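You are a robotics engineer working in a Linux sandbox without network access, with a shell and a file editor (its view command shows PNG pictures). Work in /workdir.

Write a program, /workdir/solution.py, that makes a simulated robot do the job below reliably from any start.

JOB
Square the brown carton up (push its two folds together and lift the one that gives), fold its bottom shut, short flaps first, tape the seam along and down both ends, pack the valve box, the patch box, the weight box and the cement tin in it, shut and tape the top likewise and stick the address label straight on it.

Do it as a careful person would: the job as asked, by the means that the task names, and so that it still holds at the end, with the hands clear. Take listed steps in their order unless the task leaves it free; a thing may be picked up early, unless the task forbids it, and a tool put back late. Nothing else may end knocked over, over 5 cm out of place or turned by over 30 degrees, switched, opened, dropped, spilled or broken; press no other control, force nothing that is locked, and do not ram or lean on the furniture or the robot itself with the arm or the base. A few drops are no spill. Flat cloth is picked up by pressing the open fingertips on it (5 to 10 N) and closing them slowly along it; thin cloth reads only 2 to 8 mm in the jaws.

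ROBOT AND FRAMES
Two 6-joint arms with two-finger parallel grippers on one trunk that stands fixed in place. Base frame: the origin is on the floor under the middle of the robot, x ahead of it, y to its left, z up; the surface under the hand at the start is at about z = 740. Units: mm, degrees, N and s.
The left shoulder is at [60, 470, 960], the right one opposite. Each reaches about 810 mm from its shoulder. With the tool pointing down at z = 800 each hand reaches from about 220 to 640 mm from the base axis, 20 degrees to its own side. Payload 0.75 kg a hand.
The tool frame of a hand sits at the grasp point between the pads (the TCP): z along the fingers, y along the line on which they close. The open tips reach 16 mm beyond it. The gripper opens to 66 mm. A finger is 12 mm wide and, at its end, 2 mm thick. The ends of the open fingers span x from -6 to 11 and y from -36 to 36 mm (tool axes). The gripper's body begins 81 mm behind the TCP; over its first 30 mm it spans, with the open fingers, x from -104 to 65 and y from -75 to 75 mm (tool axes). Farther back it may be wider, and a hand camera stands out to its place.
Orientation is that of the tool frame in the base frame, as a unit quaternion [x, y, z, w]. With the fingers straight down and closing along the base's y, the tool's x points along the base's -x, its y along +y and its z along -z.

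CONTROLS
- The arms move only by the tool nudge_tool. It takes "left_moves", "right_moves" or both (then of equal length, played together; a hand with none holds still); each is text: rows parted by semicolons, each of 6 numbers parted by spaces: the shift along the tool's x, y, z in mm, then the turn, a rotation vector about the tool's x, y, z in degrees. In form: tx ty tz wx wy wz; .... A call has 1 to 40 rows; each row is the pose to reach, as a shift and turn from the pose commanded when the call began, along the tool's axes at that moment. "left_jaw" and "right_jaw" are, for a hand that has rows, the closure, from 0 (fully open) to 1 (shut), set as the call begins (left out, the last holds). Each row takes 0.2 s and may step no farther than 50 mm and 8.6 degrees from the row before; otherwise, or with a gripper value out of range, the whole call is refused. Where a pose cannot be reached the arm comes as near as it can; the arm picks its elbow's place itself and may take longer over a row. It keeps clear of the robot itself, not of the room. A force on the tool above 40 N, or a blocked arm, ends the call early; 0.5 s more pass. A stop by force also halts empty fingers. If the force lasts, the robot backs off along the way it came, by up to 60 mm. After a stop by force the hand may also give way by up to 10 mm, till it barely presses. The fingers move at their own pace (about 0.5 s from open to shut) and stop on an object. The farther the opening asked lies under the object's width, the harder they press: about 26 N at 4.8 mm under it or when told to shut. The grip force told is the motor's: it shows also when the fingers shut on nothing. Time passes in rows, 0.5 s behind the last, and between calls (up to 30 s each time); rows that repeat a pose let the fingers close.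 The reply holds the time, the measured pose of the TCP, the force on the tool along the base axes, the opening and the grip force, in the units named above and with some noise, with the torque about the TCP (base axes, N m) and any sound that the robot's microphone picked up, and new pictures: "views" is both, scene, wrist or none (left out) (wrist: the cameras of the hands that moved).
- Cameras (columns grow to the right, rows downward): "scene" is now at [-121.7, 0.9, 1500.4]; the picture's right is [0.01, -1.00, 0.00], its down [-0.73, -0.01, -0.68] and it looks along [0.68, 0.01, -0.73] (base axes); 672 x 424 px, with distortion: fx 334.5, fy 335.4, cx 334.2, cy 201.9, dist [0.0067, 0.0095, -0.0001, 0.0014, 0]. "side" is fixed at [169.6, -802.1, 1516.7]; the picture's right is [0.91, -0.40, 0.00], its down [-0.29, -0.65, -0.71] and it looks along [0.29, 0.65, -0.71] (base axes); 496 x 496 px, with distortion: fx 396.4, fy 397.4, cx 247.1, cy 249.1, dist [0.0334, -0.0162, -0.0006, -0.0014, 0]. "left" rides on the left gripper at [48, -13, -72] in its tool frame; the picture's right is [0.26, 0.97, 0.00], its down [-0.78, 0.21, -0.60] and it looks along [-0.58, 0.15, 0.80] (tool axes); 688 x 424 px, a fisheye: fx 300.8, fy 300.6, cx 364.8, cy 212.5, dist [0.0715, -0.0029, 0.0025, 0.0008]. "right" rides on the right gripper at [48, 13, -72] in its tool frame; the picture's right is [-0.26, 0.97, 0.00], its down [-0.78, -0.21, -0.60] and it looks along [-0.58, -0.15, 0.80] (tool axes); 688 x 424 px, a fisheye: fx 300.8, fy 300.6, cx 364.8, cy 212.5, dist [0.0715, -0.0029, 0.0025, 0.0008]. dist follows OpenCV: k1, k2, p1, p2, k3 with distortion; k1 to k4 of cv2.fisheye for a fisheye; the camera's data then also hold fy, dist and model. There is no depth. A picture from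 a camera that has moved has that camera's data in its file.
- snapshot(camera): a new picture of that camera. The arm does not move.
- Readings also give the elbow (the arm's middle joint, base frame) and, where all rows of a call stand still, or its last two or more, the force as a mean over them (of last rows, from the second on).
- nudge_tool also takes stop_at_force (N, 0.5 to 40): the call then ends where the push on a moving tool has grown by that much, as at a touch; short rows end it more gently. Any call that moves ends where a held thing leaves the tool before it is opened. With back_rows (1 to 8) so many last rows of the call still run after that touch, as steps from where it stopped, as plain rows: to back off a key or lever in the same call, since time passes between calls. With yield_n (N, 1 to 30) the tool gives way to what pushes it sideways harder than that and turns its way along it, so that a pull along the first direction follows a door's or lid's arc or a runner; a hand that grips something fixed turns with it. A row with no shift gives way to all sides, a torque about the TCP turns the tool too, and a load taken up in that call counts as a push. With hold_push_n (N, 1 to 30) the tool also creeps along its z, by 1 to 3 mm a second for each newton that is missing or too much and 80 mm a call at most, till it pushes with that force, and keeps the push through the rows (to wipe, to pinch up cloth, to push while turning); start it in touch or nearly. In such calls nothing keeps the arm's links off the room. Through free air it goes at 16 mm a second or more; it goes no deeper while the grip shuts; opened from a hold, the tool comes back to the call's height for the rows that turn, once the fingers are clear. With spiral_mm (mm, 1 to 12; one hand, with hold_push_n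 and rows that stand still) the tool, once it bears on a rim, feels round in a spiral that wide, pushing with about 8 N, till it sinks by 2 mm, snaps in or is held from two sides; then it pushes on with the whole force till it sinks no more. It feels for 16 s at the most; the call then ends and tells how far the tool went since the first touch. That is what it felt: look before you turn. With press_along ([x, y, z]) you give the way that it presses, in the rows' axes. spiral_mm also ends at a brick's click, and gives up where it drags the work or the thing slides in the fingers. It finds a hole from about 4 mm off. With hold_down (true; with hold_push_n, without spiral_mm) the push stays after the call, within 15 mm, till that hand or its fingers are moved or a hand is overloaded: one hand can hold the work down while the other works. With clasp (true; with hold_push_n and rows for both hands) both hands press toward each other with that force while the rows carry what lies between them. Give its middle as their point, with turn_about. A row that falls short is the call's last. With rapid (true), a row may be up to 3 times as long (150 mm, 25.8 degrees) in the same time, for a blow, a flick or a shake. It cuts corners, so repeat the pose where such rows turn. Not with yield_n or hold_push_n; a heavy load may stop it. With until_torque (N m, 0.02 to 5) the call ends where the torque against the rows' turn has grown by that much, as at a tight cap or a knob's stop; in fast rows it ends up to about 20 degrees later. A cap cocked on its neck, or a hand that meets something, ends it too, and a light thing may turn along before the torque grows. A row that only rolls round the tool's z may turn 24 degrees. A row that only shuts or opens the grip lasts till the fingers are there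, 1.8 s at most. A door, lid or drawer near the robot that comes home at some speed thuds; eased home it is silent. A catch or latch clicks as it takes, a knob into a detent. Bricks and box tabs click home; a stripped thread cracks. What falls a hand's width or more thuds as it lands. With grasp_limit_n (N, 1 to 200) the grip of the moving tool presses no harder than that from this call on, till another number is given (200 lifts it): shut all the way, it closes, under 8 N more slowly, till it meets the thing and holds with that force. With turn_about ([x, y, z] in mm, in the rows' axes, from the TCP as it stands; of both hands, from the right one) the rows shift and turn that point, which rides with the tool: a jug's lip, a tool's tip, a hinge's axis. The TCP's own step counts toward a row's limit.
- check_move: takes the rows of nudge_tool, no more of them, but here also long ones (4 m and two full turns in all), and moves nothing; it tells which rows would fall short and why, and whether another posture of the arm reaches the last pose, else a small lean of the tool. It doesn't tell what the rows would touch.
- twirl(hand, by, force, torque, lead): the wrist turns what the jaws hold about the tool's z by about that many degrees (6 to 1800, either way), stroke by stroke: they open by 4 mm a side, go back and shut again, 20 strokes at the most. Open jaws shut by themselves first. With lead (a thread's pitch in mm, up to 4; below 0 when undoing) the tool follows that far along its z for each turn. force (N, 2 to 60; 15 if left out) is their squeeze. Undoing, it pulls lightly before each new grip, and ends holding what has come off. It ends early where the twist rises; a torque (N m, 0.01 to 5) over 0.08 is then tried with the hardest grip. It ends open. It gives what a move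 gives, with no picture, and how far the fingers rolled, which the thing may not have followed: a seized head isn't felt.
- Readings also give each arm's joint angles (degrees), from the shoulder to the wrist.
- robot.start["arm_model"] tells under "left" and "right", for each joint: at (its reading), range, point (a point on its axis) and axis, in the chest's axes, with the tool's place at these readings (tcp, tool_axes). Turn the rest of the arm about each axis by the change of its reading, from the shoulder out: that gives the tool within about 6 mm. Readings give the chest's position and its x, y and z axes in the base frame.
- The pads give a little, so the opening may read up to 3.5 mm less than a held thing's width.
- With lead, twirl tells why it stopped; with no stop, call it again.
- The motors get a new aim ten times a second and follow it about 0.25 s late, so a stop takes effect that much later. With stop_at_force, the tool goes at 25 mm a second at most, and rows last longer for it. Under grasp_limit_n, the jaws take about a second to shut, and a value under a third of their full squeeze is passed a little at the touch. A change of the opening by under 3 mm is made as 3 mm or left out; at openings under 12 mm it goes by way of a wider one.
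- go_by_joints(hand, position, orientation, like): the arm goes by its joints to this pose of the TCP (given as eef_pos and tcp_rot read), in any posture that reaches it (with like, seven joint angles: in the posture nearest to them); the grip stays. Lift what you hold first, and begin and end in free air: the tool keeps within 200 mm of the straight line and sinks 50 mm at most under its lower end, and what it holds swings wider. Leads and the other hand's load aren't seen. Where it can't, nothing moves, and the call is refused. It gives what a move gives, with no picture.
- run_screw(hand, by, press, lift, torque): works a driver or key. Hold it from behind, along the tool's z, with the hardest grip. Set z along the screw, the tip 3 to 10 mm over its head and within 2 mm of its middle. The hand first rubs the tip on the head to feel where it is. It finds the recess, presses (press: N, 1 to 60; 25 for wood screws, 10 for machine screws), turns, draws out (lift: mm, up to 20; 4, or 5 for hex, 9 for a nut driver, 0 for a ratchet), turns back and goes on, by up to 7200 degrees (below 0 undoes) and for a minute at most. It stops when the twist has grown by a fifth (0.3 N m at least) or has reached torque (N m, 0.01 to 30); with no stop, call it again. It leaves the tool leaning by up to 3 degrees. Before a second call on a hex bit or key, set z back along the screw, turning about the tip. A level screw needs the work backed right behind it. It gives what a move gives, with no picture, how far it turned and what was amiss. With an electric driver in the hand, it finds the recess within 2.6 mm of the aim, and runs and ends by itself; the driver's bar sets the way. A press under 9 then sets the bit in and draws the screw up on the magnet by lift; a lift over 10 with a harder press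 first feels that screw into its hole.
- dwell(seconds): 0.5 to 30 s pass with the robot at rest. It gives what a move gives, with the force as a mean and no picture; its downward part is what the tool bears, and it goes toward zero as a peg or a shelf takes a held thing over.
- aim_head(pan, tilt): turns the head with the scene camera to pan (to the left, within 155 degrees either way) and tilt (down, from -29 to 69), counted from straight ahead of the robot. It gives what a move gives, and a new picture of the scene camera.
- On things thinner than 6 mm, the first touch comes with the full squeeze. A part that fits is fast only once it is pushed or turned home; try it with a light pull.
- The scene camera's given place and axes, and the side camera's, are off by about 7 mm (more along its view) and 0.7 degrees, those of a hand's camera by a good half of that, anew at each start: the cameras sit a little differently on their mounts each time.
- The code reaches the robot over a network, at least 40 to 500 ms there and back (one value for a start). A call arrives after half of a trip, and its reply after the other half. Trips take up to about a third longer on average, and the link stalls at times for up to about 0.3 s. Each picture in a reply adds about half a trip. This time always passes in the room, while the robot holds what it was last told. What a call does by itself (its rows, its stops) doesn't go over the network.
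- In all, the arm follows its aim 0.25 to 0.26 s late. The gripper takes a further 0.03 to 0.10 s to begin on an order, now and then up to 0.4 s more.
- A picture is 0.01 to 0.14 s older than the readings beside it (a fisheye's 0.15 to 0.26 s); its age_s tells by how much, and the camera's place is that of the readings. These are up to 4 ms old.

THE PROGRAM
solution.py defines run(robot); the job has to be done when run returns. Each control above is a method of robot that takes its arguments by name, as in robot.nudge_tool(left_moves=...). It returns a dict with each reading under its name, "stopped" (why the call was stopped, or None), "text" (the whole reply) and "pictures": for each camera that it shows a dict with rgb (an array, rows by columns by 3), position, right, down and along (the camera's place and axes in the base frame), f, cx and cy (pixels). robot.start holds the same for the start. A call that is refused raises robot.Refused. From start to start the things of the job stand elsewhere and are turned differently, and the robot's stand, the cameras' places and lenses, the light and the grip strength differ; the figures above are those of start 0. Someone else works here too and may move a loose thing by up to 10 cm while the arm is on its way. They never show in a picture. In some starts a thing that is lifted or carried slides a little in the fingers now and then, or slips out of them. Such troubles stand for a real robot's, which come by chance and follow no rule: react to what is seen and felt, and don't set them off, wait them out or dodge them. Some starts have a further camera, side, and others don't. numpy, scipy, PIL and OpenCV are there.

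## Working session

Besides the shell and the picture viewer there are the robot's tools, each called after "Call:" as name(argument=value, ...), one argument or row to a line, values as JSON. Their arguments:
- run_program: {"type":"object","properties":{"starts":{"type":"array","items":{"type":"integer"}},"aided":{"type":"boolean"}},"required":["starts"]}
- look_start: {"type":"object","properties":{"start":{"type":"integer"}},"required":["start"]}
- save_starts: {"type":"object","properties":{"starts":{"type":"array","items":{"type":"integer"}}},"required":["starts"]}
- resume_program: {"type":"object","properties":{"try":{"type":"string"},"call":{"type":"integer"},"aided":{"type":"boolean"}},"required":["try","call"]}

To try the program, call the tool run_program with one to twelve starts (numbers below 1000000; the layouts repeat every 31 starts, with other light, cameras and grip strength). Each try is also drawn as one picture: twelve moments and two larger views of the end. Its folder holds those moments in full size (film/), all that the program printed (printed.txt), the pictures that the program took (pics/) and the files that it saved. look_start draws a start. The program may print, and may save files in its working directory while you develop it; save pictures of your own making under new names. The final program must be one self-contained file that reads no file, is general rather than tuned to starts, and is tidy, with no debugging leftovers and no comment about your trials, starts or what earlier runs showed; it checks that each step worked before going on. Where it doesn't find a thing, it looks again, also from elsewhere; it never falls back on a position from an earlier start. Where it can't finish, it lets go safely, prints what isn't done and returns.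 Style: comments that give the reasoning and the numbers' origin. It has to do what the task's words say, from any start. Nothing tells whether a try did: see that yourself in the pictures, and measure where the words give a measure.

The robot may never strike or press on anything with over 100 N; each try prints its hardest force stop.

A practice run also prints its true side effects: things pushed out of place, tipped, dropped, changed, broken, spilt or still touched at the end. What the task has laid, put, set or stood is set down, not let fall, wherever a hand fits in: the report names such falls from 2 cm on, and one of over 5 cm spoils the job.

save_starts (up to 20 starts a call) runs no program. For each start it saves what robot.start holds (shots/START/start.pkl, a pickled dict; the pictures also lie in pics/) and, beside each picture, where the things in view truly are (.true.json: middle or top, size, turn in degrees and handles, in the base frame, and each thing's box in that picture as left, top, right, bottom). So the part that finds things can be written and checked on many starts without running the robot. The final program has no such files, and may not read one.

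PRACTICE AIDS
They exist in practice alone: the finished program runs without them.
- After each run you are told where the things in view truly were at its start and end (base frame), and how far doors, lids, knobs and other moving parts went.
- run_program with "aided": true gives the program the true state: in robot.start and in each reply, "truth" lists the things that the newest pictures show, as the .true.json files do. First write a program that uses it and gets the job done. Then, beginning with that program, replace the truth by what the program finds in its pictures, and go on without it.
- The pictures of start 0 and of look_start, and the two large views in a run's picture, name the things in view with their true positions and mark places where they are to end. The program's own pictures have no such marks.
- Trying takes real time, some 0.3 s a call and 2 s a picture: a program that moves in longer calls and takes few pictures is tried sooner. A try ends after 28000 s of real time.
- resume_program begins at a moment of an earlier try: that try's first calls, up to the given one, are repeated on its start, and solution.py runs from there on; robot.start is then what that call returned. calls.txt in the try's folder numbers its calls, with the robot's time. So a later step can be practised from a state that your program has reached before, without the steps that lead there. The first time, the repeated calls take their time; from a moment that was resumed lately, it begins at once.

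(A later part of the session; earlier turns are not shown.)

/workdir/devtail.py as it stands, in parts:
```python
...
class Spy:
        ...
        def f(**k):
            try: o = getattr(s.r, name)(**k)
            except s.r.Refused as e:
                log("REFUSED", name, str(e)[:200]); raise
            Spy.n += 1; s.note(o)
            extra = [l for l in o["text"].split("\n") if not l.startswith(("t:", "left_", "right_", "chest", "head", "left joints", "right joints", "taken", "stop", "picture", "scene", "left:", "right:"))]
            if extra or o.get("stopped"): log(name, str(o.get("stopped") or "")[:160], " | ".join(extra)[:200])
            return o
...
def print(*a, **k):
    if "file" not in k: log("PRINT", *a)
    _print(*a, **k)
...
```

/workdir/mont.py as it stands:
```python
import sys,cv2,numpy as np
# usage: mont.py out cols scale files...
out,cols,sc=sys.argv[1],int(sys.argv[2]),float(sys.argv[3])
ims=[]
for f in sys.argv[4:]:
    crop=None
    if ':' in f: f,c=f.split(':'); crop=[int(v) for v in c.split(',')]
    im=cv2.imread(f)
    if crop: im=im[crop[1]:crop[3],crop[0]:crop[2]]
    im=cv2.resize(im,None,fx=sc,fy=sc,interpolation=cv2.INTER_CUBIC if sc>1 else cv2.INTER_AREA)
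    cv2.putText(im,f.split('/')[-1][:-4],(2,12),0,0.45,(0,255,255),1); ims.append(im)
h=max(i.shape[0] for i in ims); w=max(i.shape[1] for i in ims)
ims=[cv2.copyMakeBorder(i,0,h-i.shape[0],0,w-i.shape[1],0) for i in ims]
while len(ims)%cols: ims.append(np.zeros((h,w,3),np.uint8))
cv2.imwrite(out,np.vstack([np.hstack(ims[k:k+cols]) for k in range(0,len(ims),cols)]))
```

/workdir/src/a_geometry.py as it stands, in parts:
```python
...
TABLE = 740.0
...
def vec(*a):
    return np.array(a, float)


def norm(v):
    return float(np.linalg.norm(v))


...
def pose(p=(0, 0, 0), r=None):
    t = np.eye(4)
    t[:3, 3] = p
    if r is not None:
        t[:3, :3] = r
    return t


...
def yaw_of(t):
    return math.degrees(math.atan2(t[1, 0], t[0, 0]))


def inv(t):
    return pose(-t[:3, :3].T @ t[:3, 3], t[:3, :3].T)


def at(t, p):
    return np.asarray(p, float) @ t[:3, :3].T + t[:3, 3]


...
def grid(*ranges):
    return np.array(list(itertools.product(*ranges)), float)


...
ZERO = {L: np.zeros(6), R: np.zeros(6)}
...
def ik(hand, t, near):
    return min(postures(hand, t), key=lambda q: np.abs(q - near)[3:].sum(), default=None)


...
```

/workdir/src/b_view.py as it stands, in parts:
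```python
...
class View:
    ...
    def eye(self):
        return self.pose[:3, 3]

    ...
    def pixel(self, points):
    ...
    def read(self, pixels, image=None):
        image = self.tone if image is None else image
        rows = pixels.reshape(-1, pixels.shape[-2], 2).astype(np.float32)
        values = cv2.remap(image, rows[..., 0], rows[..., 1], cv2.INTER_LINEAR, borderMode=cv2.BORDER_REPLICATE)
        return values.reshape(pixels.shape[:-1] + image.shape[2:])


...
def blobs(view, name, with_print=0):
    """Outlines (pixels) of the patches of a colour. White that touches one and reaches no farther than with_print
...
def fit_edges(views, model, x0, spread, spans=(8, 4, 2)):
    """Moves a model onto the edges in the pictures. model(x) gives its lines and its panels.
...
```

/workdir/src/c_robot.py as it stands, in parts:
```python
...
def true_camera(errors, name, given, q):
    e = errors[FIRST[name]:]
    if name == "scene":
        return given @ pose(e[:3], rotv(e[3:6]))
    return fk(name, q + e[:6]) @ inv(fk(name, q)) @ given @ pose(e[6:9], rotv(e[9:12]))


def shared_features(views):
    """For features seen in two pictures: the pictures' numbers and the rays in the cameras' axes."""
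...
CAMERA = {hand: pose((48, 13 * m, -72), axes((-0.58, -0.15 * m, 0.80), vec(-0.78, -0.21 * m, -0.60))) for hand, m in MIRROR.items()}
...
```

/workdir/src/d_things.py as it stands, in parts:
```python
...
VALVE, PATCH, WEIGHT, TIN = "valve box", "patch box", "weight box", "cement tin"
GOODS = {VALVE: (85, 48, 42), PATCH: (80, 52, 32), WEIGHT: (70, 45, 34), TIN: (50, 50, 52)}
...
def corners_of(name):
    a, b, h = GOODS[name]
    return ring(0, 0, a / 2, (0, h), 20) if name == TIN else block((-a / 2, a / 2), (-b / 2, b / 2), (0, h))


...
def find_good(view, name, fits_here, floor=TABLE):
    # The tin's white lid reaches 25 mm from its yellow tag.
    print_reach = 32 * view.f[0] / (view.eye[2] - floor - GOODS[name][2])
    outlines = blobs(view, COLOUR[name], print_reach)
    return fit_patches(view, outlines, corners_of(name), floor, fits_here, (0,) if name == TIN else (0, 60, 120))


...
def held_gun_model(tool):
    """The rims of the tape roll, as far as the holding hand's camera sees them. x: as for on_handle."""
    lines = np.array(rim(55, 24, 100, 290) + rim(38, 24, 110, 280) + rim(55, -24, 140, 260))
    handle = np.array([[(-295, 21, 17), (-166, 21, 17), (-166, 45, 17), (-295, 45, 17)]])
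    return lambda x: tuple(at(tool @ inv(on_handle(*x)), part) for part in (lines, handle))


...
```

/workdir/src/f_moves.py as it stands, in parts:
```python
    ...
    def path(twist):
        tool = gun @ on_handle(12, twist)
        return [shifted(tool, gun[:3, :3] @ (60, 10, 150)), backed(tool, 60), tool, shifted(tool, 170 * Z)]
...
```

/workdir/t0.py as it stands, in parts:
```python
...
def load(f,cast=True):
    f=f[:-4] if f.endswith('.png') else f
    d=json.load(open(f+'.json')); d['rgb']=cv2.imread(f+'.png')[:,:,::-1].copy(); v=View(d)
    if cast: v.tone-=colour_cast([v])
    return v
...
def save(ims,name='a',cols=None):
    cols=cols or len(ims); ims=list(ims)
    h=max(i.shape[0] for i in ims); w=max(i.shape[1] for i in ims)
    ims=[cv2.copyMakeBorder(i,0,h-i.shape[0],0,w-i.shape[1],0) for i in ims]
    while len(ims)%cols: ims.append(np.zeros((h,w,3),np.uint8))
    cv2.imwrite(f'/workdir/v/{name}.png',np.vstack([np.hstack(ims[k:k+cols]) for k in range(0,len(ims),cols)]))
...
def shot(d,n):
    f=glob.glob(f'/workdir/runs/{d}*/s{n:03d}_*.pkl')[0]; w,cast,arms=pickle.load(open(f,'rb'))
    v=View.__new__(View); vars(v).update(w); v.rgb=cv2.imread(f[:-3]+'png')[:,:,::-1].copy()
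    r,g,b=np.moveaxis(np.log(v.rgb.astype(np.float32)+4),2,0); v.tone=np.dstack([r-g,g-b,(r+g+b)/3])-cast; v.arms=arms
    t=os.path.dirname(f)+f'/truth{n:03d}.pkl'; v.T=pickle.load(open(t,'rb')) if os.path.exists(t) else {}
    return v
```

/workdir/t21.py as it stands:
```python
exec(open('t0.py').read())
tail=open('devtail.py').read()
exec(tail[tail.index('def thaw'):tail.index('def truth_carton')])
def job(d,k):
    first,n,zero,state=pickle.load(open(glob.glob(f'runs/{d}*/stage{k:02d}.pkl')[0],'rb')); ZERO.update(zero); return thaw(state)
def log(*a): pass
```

Call:
resume_program(
  try="096_start4",
  call=247,
  aided=true,
)

```text
start 4: the program ran to its end; ended at 593 s after 17 calls; force stops 0; side effects: none; picture: runs/097_start4/film.png
truly, at the start (base frame, mm): brown carton middle [471.0, -230.0, 742.0], turned -68.0 degrees; valve box middle [324.0, -5.0, 761.0], turned -23.0 degrees; brown carton inside top [430.0, -247.0, 828.0], turned -68.0 degrees; patch box middle [563.0, 131.0, 756.0], turned -5.0 degrees; weight box middle [349.0, 192.0, 757.0], turned 113.0 degrees; cement tin middle [453.0, 40.0, 766.0], turned 85.0 degrees; address label middle [570.0, 14.0, 815.0], turned -121.0 degrees; brown carton left bottom flap middle [375.0, -231.0, 749.0], turned to 0.0 degrees (shut 90.0, open 0.0); brown carton front bottom flap middle [384.0, -265.0, 742.0], turned to 0.0 degrees (shut 90.0, open 0.0); brown carton left wall middle [458.0, -198.0, 749.0], turned to 2.0 degrees (shut 90.0, open 0.0); brown carton left top flap middle [542.0, -164.0, 749.0], turned to 0.0 degrees (shut 90.0, open 0.0); brown carton front top flap middle [558.0, -195.0, 742.0], turned to 0.0 degrees (shut 90.0, open 0.0); brown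 carton back bottom flap middle [448.0, -423.0, 752.0], turned to 0.0 degrees (shut 90.0, open 0.0); brown carton back wall middle [535.0, -388.0, 752.0], turned to 178.0 degrees (shut 90.0, open 0.0); label feeder middle [592.0, 1.0, 777.0], turned -121.0 degrees; brown carton back top flap middle [622.0, -353.0, 752.0], turned to 0.0 degrees (shut 90.0, open 0.0)
truly, at the end (base frame, mm): brown carton middle [304.0, -234.0, 876.0], turned -48.0 degrees; valve box middle [328.0, 288.0, 761.0], turned -1.0 degrees; brown carton inside top [368.0, -175.0, 921.0], turned -48.0 degrees; patch box middle [556.0, 154.0, 756.0], turned 0.0 degrees; weight box middle [349.0, 192.0, 757.0], turned 113.0 degrees; cement tin middle [450.0, 93.0, 766.0], turned 86.0 degrees; address label middle [570.0, 14.0, 815.0], turned -121.0 degrees; red tape gun middle [310.0, -725.0, 769.0], turned 1.0 degrees; spare tape roll middle [472.0, -846.0, 764.0], turned -90.0 degrees; sealed stock box middle [790.0, -750.0, 805.0], turned -93.0 degrees; brown carton right wall middle [450.0, -266.0, 876.0], turned to 89.4 degrees (shut 90.0, open 0.0); brown carton right top flap middle [450.0, -267.0, 787.0], turned to -0.1 degrees (shut 90.0, open 0.0); brown carton right bottom flap middle [422.0, -234.0, 923.0], turned to 90.0 degrees (shut 90.0, open 0.0)
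truly, parts that move: brown carton left bottom flap turns from 90 (shut) to 0 (open) degrees: 0 at the start, 0 to 108.7 on the way, 90 at the end; brown carton front bottom flap turns from 90 (shut) to 0 (open) degrees: 0 at the start, 0 to 90.3 on the way, 90.2 at the end; brown carton left wall turns from 90 (shut) to 0 (open) degrees: 2 at the start, 2 to 133.3 on the way, 89.4 at the end; brown carton left top flap turns from 90 (shut) to 0 (open) degrees: 0 at the start, 0 to 0 on the way, -0 at the end; brown carton front top flap turns from 90 (shut) to 0 (open) degrees: 0 at the start, -1.2 to 2.5 on the way, 2.2 at the end; brown carton back bottom flap turns from 90 (shut) to 0 (open) degrees: 0 at the start, -1.3 to 90.3 on the way, 90.3 at the end; brown carton back wall turns from 90 (shut) to 0 (open) degrees: 178 at the start, 46.7 to 178 on the way, 90.6 at the end; brown carton back top flap turns from 90 (shut) to 0 (open) degrees: 0 at the start, 0 to 2.9 on the way, 0.5 at the end
```

```bash
cd /workdir; cut -c1-200 runs/097_start4/log.txt; python3 mont.py v/a.png 4 0.5 runs/097_start4/s2*_right.png runs/097_start4/film/11*
```

```text
#249 held [  53.4    0.1 -196.5   -2.9] 0.83 w 21.8 roller [  72.4 -127.3  116.5]
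#250 0 21.8 [ 366.4 -339.3 1347.3] 575.2
#252 5 21.8 [ 477.6 -319.7 1213.4] 577.6
#254 10 21.8 [ 486.2 -385.5 1196.9] 579.9
#256 15 21.8 [ 485.2 -449.2 1182.9] 582.3
#258 20 21.8 [ 473.2 -513.4 1170.9] 584.7
#260 25 21.8 [ 450.4 -575.4 1159. ] 587.0
#262 30 21.8 [ 435.2 -627.8 1121.7] 589.4
#264 nudge_tool stopped in row 5 (right hand): the held thing left the tool; the commanded pose is now the measured one heard: thud
#264 FAILED experiment Trouble('a move was stopped: stopped in row 5 (right hand): the held thing left the tool; the commanded pose is now the measured one') [('experiment', 2224), ('send', 723), ('ca
```

View /workdir/v/a.png

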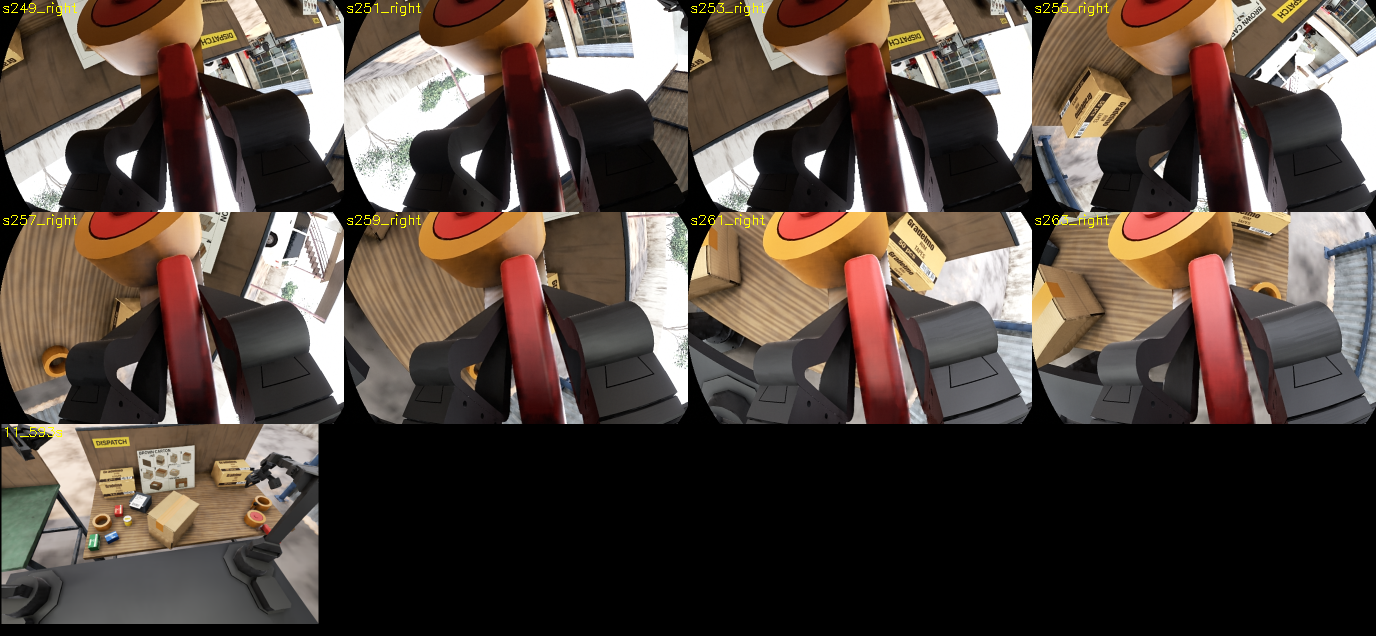

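```bash
cd /workdir && cat > t23.py <<'E'
exec(open('t21.py').read())
for n in range(249,264,2):
    v=shot('097_start4',n); m=held_gun_model(v.arms[R])
    x,s=max((fit_edges([v],m,g,(4,5,5,5),(24,12,6,3)) for g in grid((43,49,55),range(-8,9,4),[-196],(-14,-8,-2))),key=lambda f:f[1]); print(n,x,round(s,2))
E
python3 t23.py; grep -h "held \[" runs/090_start0/log.txt runs/091_start0/log.txt runs/096_start4/log.txt | cut -c1-70; grep -l -i "gun" runs/0[45]*/*.txt 2>/dev/null | head
```

```text
249 [  53.4    0.1 -196.6   -3. ] 0.84
251 [  52.2   -0.3 -196.1   -2.9] 0.82
253 [  52.2   -0.3 -196.8   -2.8] 0.9
255 [  51.9   -0.9 -196.7   -3.1] 0.85
257 [  51.7   -0.6 -196.    -3.2] 0.83
259 [  51.8   -1.3 -196.7   -3.5] 0.85
261 [  52.7   -2.1 -196.5   -3.1] 0.84
263 [  53.9   -2.4 -197.6   -2.7] 0.85
#192 held [  49.3   -0.8 -194.7  -10.1] 0.83 w 21.8 roller [-149.2 -48
#196 held [  49.6   -1.5 -194.7  -11.1] 0.78 w 21.8 roller [  -2.5 -20
#200 held [  49.5   -0.9 -194.2  -10.6] 0.77 w 21.8 roller [  -0.4 -14
#210 held [  49.9   -1.9 -195.2  -10.8] 0.80 w 22.0 roller [  -1.3 -11
#226 held [  48.8   -1.2 -196.1  -10.6] 0.79 w 21.8 roller [ -4.4 146.
#241 held [  49.8   -0.9 -194.6  -11.1] 0.77 w 22.0 roller [   0.1 -20
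#450 held [  48.4   -0.6 -194.9  -11.6] 0.79 w 21.8 roller [-152.7 -49
#454 held [  48.5   -1.4 -194.7  -12.5] 0.80 w 21.8 roller [  -4.  -20
#458 held [  47.5   -1.2 -194.2  -12.1] 0.80 w 21.8 roller [  -4.6 -14
#468 held [  48.8   -2.2 -195.   -12.5] 0.77 w 21.8 roller [   2.1 -11
#483 held [  48.4   -1.5 -196.3  -12.6] 0.76 w 21.8 roller [ -1.  146.
#501 held [  48.9   -0.7 -195.2  -12.8] 0.81 w 22.0 roller [  -2.  -20
#198 held [  51.4   -2.1 -195.5   -6.8] 0.80 w 21.8 roller [-165.4 -46
#202 held [  53.9   -1.1 -197.2   -3.1] 0.79 w 21.8 roller [   9.1 -20
#206 held [  54.    -1.1 -197.3   -2.9] 0.79 w 21.8 roller [  -1.7 -14
#214 held [  54.3   -1.5 -196.1   -2.9] 0.82 w 21.8 roller [  -0.2 -11
#232 held [  53.3   -0.8 -196.7   -2.8] 0.83 w 21.8 roller [ -2.5 147.
#249 held [  53.4    0.1 -196.2   -2.9] 0.84 w 21.8 roller [  72.3 -12
runs/045_start8/log.txt
runs/045_start8/printed.txt
runs/047_start8/log.txt
runs/048_start8/log.txt
runs/049_start8/log.txt
runs/051_start8/log.txt
runs/052_start8/log.txt
runs/053_start8/log.txt
runs/054_start8/log.txt
runs/056_start8/log.txt
```

```bash
cd /workdir && ls runs/096_start1/pics | head -24 | tr '\n' ' '; cat runs/096_start1/pics/$(ls runs/096_start1/pics | grep json | sed -n 2p); for s in 1 2 4 8 13 17; do head -3 runs/096_start$s/log.txt | cut -c1-250; done
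```

```text
000_left.json 000_left.png 000_right.json 000_right.png 000_scene.json 000_scene.png 000_side.json 000_side.png 003_scene.json 003_scene.png 005_left.json 005_left.png 006_right.json 006_right.png 009_left.json 009_left.png 010_right.json 010_right.png 011_scene.json 011_scene.png 013_left.json 013_left.png 014_right.json 014_right.png {"position": [331.1, -163.0, 1064.6], "right": [0.2557, 0.9667, -0.0123], "down": [0.7809, -0.199, 0.5921], "along": [0.5699, -0.1609, -0.8058], "f": 300.8, "cx": 364.8, "cy": 212.5, "fy": 300.6, "dist": [0.0715, -0.0029, 0.0025, 0.0008], "model": "fisheye", "age_s": 0.195}#28 [ 0.1 -0.5  0.2  0.8 -1.9 -0.9  3.8  3.3 -1.3  0.1 -0.1 -0.1 -0.7 -0.  -0.8  1.3  1.  -2.5  2.   1.1  5.6  0.  -0.1 -0.1 -1.8  0.9  9.5 -0.  -0.4  1.4]
#31 flat [421.1 -79.3  14.5] 0.64 no carton in truth
#31 valve box [323.8 268.8] 12 ('err', array([ 6.8, -1.2]), -2, 0)
#28 [-0.7 -0.  -0.2  1.4  0.1 -1.7 -0.5  1.  -2.9 -0.1  0.  -0.   1.8  0.5 -0.4 -4.7 -1.4  3.3  4.2 -1.2 -3.8 -0.3  0.1  0.1  6.5 -0.9 -7.5  0.3 -0.1  0.4]
#31 flat [445.8 -43.8   7.5] 0.69 no carton in truth
#31 valve box [324.8  35.3] 87 ('err', array([3.8, 0.3]), -4, 0)
#28 [-1.1  0.6 -0.6  4.4 -2.5  3.2 -2.1 -1.7  2.8 -0.3  0.   0.  -1.5  0.3  0.3  2.4 -1.4 -0.3 -1.5  0.7 -7.3 -0.5 -0.2 -0.1  4.2 -1.2  1.7  0.3  0.9  0.8]
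#31 flat [ 431.5 -117.9   21.4] 0.72 no carton in truth
#31 valve box [336.2 -10.5] 160 ('err', array([12.2, -5.5]), 3, 0)
#28 [-0.4 -0.1 -0.1  0.1  0.4  6.2  5.   3.1  6.4 -0.1  0.2  0.1 -1.2  0.4 -1.2  4.   1.3 -0.7  5.3 -2.8  4.4 -0.2 -0.5 -0.4 -3.8 -1.   2.   0.7  0.5 -0.6]
#31 flat [401.5 111.2  -1. ] 0.66 no carton in truth
#31 valve box [306.  196.3] 154 ('err', array([1. , 4.3]), 3, 0)
#28 [ 0.  -0.1  0.2  0.9  0.4  0.3 -0.1  0.9 -3.4 -0.1  0.1  0.1  0.4  0.5 -0.6 -2.2  3.4 -1.4  6.5  0.9 -7.3  0.1 -0.2 -0.2 -4.3  3.7 -1.8  0.8  0.6  0.1]
#31 flat [427.8 -27.9  15.4] 0.67 no carton in truth
#31 valve box [379.7  52.2] 5 ('err', array([-5.3, -3.8]), -1, 0)
#28 [-1.1  0.1 -0.5  1.8  2.2  1.1  0.1  5.1  5.1 -0.3  0.1  0.1  1.5 -0.1  0.3 -3.4 -1.3  1.6  1.6 -1.4 10.1  0.1 -0.2 -0.2  7.9  2.6  3.6  0.4 -0.1 -0.5]
#31 flat [396.  -93.5  -0.1] 0.67 no carton in truth
#31 valve box [314.  -37.7] -66 ('err', array([3. , 0.3]), 7, 0)
```

```bash
cd /workdir && cat > t24.py <<'E'
exec(open('t21.py').read())
def shots_of(d):
    out=[]
    for f in sorted(glob.glob(f'runs/{d}/pics/*.json')):
        n=int(os.path.basename(f)[:3]); name=os.path.basename(f)[4:-5]
        if 4<n<=28:
            v=load(f[:-5],False); q=None
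            if name!='scene': q=ik(name,v.pose@inv(CAMERA[name]),vec(0,0,90,0,80,0))
            out.append((name,v,q))
    return out
for d in ['096_start%d'%s for s in (1,2,8,4,13,17)]+['090_start0']:
    ZERO.update({L:np.zeros(6),R:np.zeros(6)}); shots=shots_of(d); J=job(d,1); e=J.bot.errors
    f,s,a,b=shared_features([v for _,v,_ in shots])
    c=np.array([true_camera(e,n,v.pose,q) for n,v,q in shots])
    a=np.einsum("nij,nj->ni",c[f,:3,:3],a); b=np.einsum("nij,nj->ni",c[s,:3,:3],b); base=c[s,:3,3]-c[f,:3,3]
    n=np.cross(a,b); t=np.sum(np.cross(base,b)*n,1)/np.sum(n*n,1); P=c[f,:3,3]+t[:,None]*a
    miss=np.abs(np.sum(base*n,1))/np.linalg.norm(n,axis=1)
    ok=(np.abs(P[:,2]-740)<20)&(miss<1.5)&(P[:,0]>250)&(P[:,0]<750)&(np.linalg.norm(n,axis=1)>0.25)
    Q=P[ok]; A=np.c_[np.ones(len(Q)),(Q[:,0]-430)/100,(Q[:,1]+150)/100]
    x=least_squares(lambda x:A@x-(Q[:,2]-740),np.zeros(3),loss='cauchy',f_scale=1.0).x
    print(d,len(Q),'plane',x.round(2),'mad %.1f'%np.median(np.abs(A@x-Q[:,2]+740)),'L',np.median(Q[Q[:,1]>0,2]).round(1),(Q[:,1]>0).sum(),'R',np.median(Q[Q[:,1]<-300,2]).round(1),(Q[:,1]<-300).sum())
E
python3 t24.py
```

```text
096_start1 11 plane [-1.8 -5.1  2.2] mad 11.0 L 740.3 8 R 740.4 1
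096_start2 137 plane [-0.   0.3  0.4] mad 3.5 L 743.6 29 R 739.3 25
096_start8 212 plane [-0.8  0.5 -0.2] mad 5.4 L 740.5 96 R 740.2 9
096_start4 151 plane [-3.   1.7 -0.2] mad 6.7 L 739.9 35 R 739.9 23
096_start13 138 plane [ 0.3 -0.3 -0.3] mad 4.2 L 739.0 33 R 742.7 29
096_start17 104 plane [-1.5  1.8  0.3] mad 5.0 L 740.6 26 R 747.9 15
090_start0 190 plane [ 0.8  0.2 -0.3] mad 3.2 L 740.4 55 R 741.6 36
```

```bash
cd /workdir && sed -n 9,30p runs/096_start17/log.txt | cut -c1-150; ls runs/096_start17/s*png | tr '\n' ' '; cat > t25.py <<'E'
exec(open('t21.py').read())
ims=[]
for d,n in [('096_start17',int(os.path.basename(sorted(glob.glob('runs/096_start17/s*_left.png'))[-1])[1:4])),('089',318)]:
    v=shot(d,n); f=find_good(v,VALVE,lambda p:True); print([(round(m,1),fr[:2,3],round(yaw_of(fr))) for m,fr in f])
    im=v.rgb[:,:,::-1].copy()
    for o in blobs(v,'green',32*v.f[0]/(v.eye[2]-TABLE-42)): cv2.polylines(im,[o.astype(np.int32)],True,(0,0,255),1)
    for p in v.pixel(at(f[0][1],corners_of(VALVE))): cv2.circle(im,tuple(p.astype(int).tolist()),2,(255,0,255),-1)
    ims.append(im)
save(ims)
E
python3 t25.py
```

```text
#32 plan [365. -84.] 0 margin 8 front 230.0 350.0 [0.3 0.1] touch 37 5
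#37 valve box [314.1 -37.6] -66 ('err', array([3.1, 0.4]), 7, 0)
#42 valve box [313.7 -37.7] 113 ('err', array([2.7, 0.3]), 6, 0)
#47 valve box [315.1 -37.4] -64 ('err', array([4.1, 0.6]), 9, 0)
#52 valve box [313.4 -37.8] 113 ('err', array([2.4, 0.2]), 6, 0)
#52 FAILED 1 make_room Trouble("the valve box isn't seen clearly") [('make_room', 1615), ('park', 1592), ('take', 1568)]
runs/096_start17/s031_scene.png runs/096_start17/s032_scene.png runs/096_start17/s035_left.png runs/096_start17/s037_scene.png runs/096_start17/s040_left.png runs/096_start17/s042_scene.png runs/096_start17/s045_left.png runs/096_start17/s047_scene.png runs/096_start17/s050_left.png runs/096_start17/s052_scene.png []Traceback (most recent call last):
  File "/workdir/t25.py", line 7, in <module>
    for p in v.pixel(at(f[0][1],corners_of(VALVE))): cv2.circle(im,tuple(p.astype(int).tolist()),2,(255,0,255),-1)
                        ~^^^
IndexError: list index out of range
```

View /workdir/v/a.png

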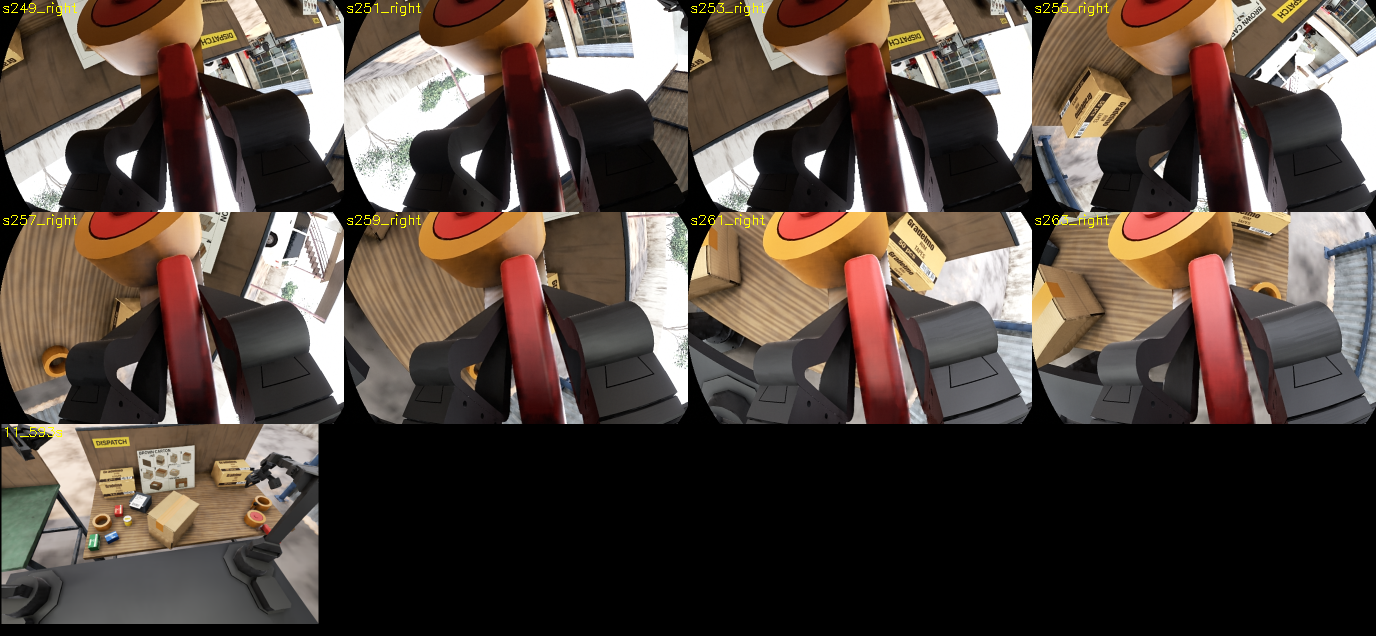

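```bash
cd /workdir && sed -i 's/^    for p in v.pixel(at(f\[0\]\[1\],corners_of(VALVE))):/    for p in (v.pixel(at(f[0][1],corners_of(VALVE))) if f else []):/' t25.py && python3 t25.py
```

```text
[]
[(4.6, array([320.8, 240.7]), 1), (11.2, array([662.7, 681.8]), 58), (11.5, array([840.2, 621.4]), -149)]
```

View /workdir/v/a.png

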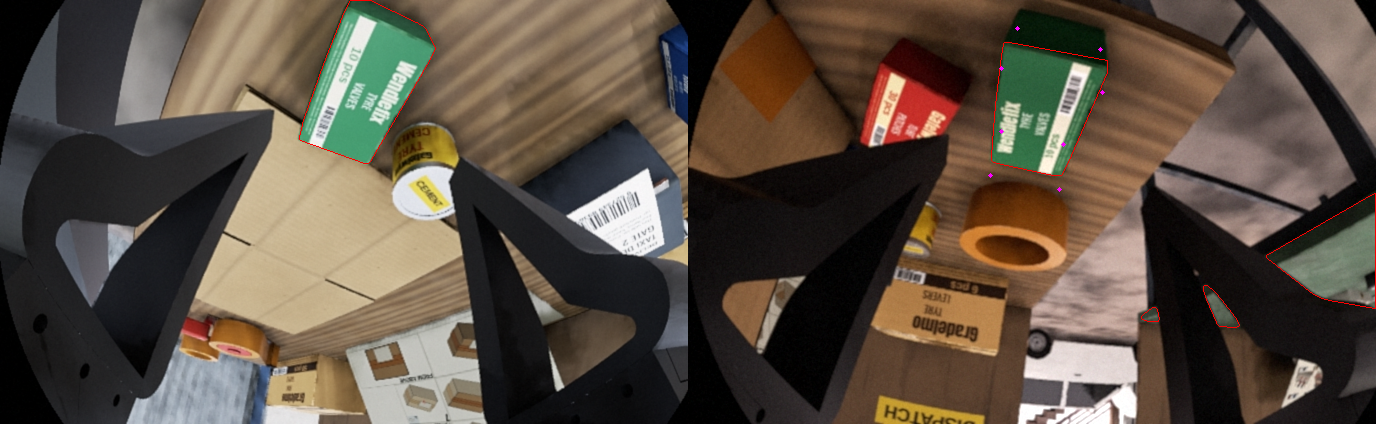

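```bash
cd /workdir && cat > t26.py <<'E'
exec(open('t21.py').read())
v=shot('089',318); T=cv2.GaussianBlur(v.tone,(0,0),0.6)
for name,(x,y) in dict(green=(370,28),red=(255,85),finger=(120,230),finger2=(520,330),fl=(150,180),shadow=(330,12)).items():
    p=T[y-4:y+4,x-6:x+6].reshape(-1,3); print(name,p.mean(0).round(2).tolist(),p.std(0).round(2).tolist(),v.rgb[y,x])
# fit quality in all left pictures of goods
import collections
def new(view,name):
    u, v, light = np.moveaxis(cv2.GaussianBlur(view.tone, (0, 0), 0.6), 2, 0)
    return (u < -0.15 + 0.3 * np.minimum(0, light + 1.2)) & (v > -0.02 - 0.1 * np.minimum(0, light + 1.2)) if name=='green' else old(view,name)
old=colour_mask
for d in ['089','090_start0']+['096_start%d'%s for s in (1,2,4,8,13,17)]:
    for f in sorted(glob.glob(f'runs/{d}*/s*_left.png')):
        n=int(os.path.basename(f)[1:4]); v=shot(d,n); p=at(v.arms[L],(0,0,100))
        for name in GOODS:
            r=[]
            for colour_mask in (old,new) if name==VALVE else (old,):
                f=find_good(v,name,lambda q:norm(q[:2]-p[:2])<45); r+=[round(f[0][0],1)] if f else []
            if r: print(d[-7:],n,name[:5],r,end='; ')
    print()
E
python3 t26.py
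```

```text
green [-1.159999966621399, 0.800000011920929, -1.8899999856948853] [0.10999999940395355, 0.07000000029802322, 0.09000000357627869] [ 5 24  8]
red [1.7200000286102295, 0.10999999940395355, -2.0899999141693115] [0.1899999976158142, 0.10999999940395355, 0.12999999523162842] [45  7  5]
finger [0.029999999329447746, 0.029999999329447746, -1.5399999618530273] [0.03999999910593033, 0.029999999329447746, 0.05999999865889549] [20 18 17]
finger2 [-0.0, -0.029999999329447746, -2.200000047683716] [0.10000000149011612, 0.07000000029802322, 0.11999999731779099] [4 2 4]
fl [0.20000000298023224, -0.0, -1.9900000095367432] [0.07000000029802322, 0.07000000029802322, 0.07999999821186066] [11  8  9]
shadow [-0.23000000417232513, 0.5600000023841858, -1.2699999809265137] [0.5299999713897705, 0.23999999463558197, 0.6299999952316284] [23 25 11]
089 318 valve [4.6, 1.3]; 089 323 valve [3.6, 1.5]; 089 343 patch [1.2]; 
_start0 34 weigh [0.8]; _start0 49 cemen [1.0]; _start0 64 valve [1.3, 1.3]; _start0 288 valve [1.1, 1.1]; _start0 313 patch [1.3]; _start0 333 weigh [1.2]; _start0 353 cemen [0.8]; 

_start2 35 valve [1.8, 1.8]; _start2 50 cemen [1.3]; 
_start4 35 cemen [1.2]; _start4 50 valve [2.0, 2.0]; _start4 65 patch [2.0]; 
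_start8 35 valve [1.1, 1.1]; 
start13 35 cemen [0.8]; start13 50 valve [1.6, 1.4]; start13 65 patch [1.6]; 
```

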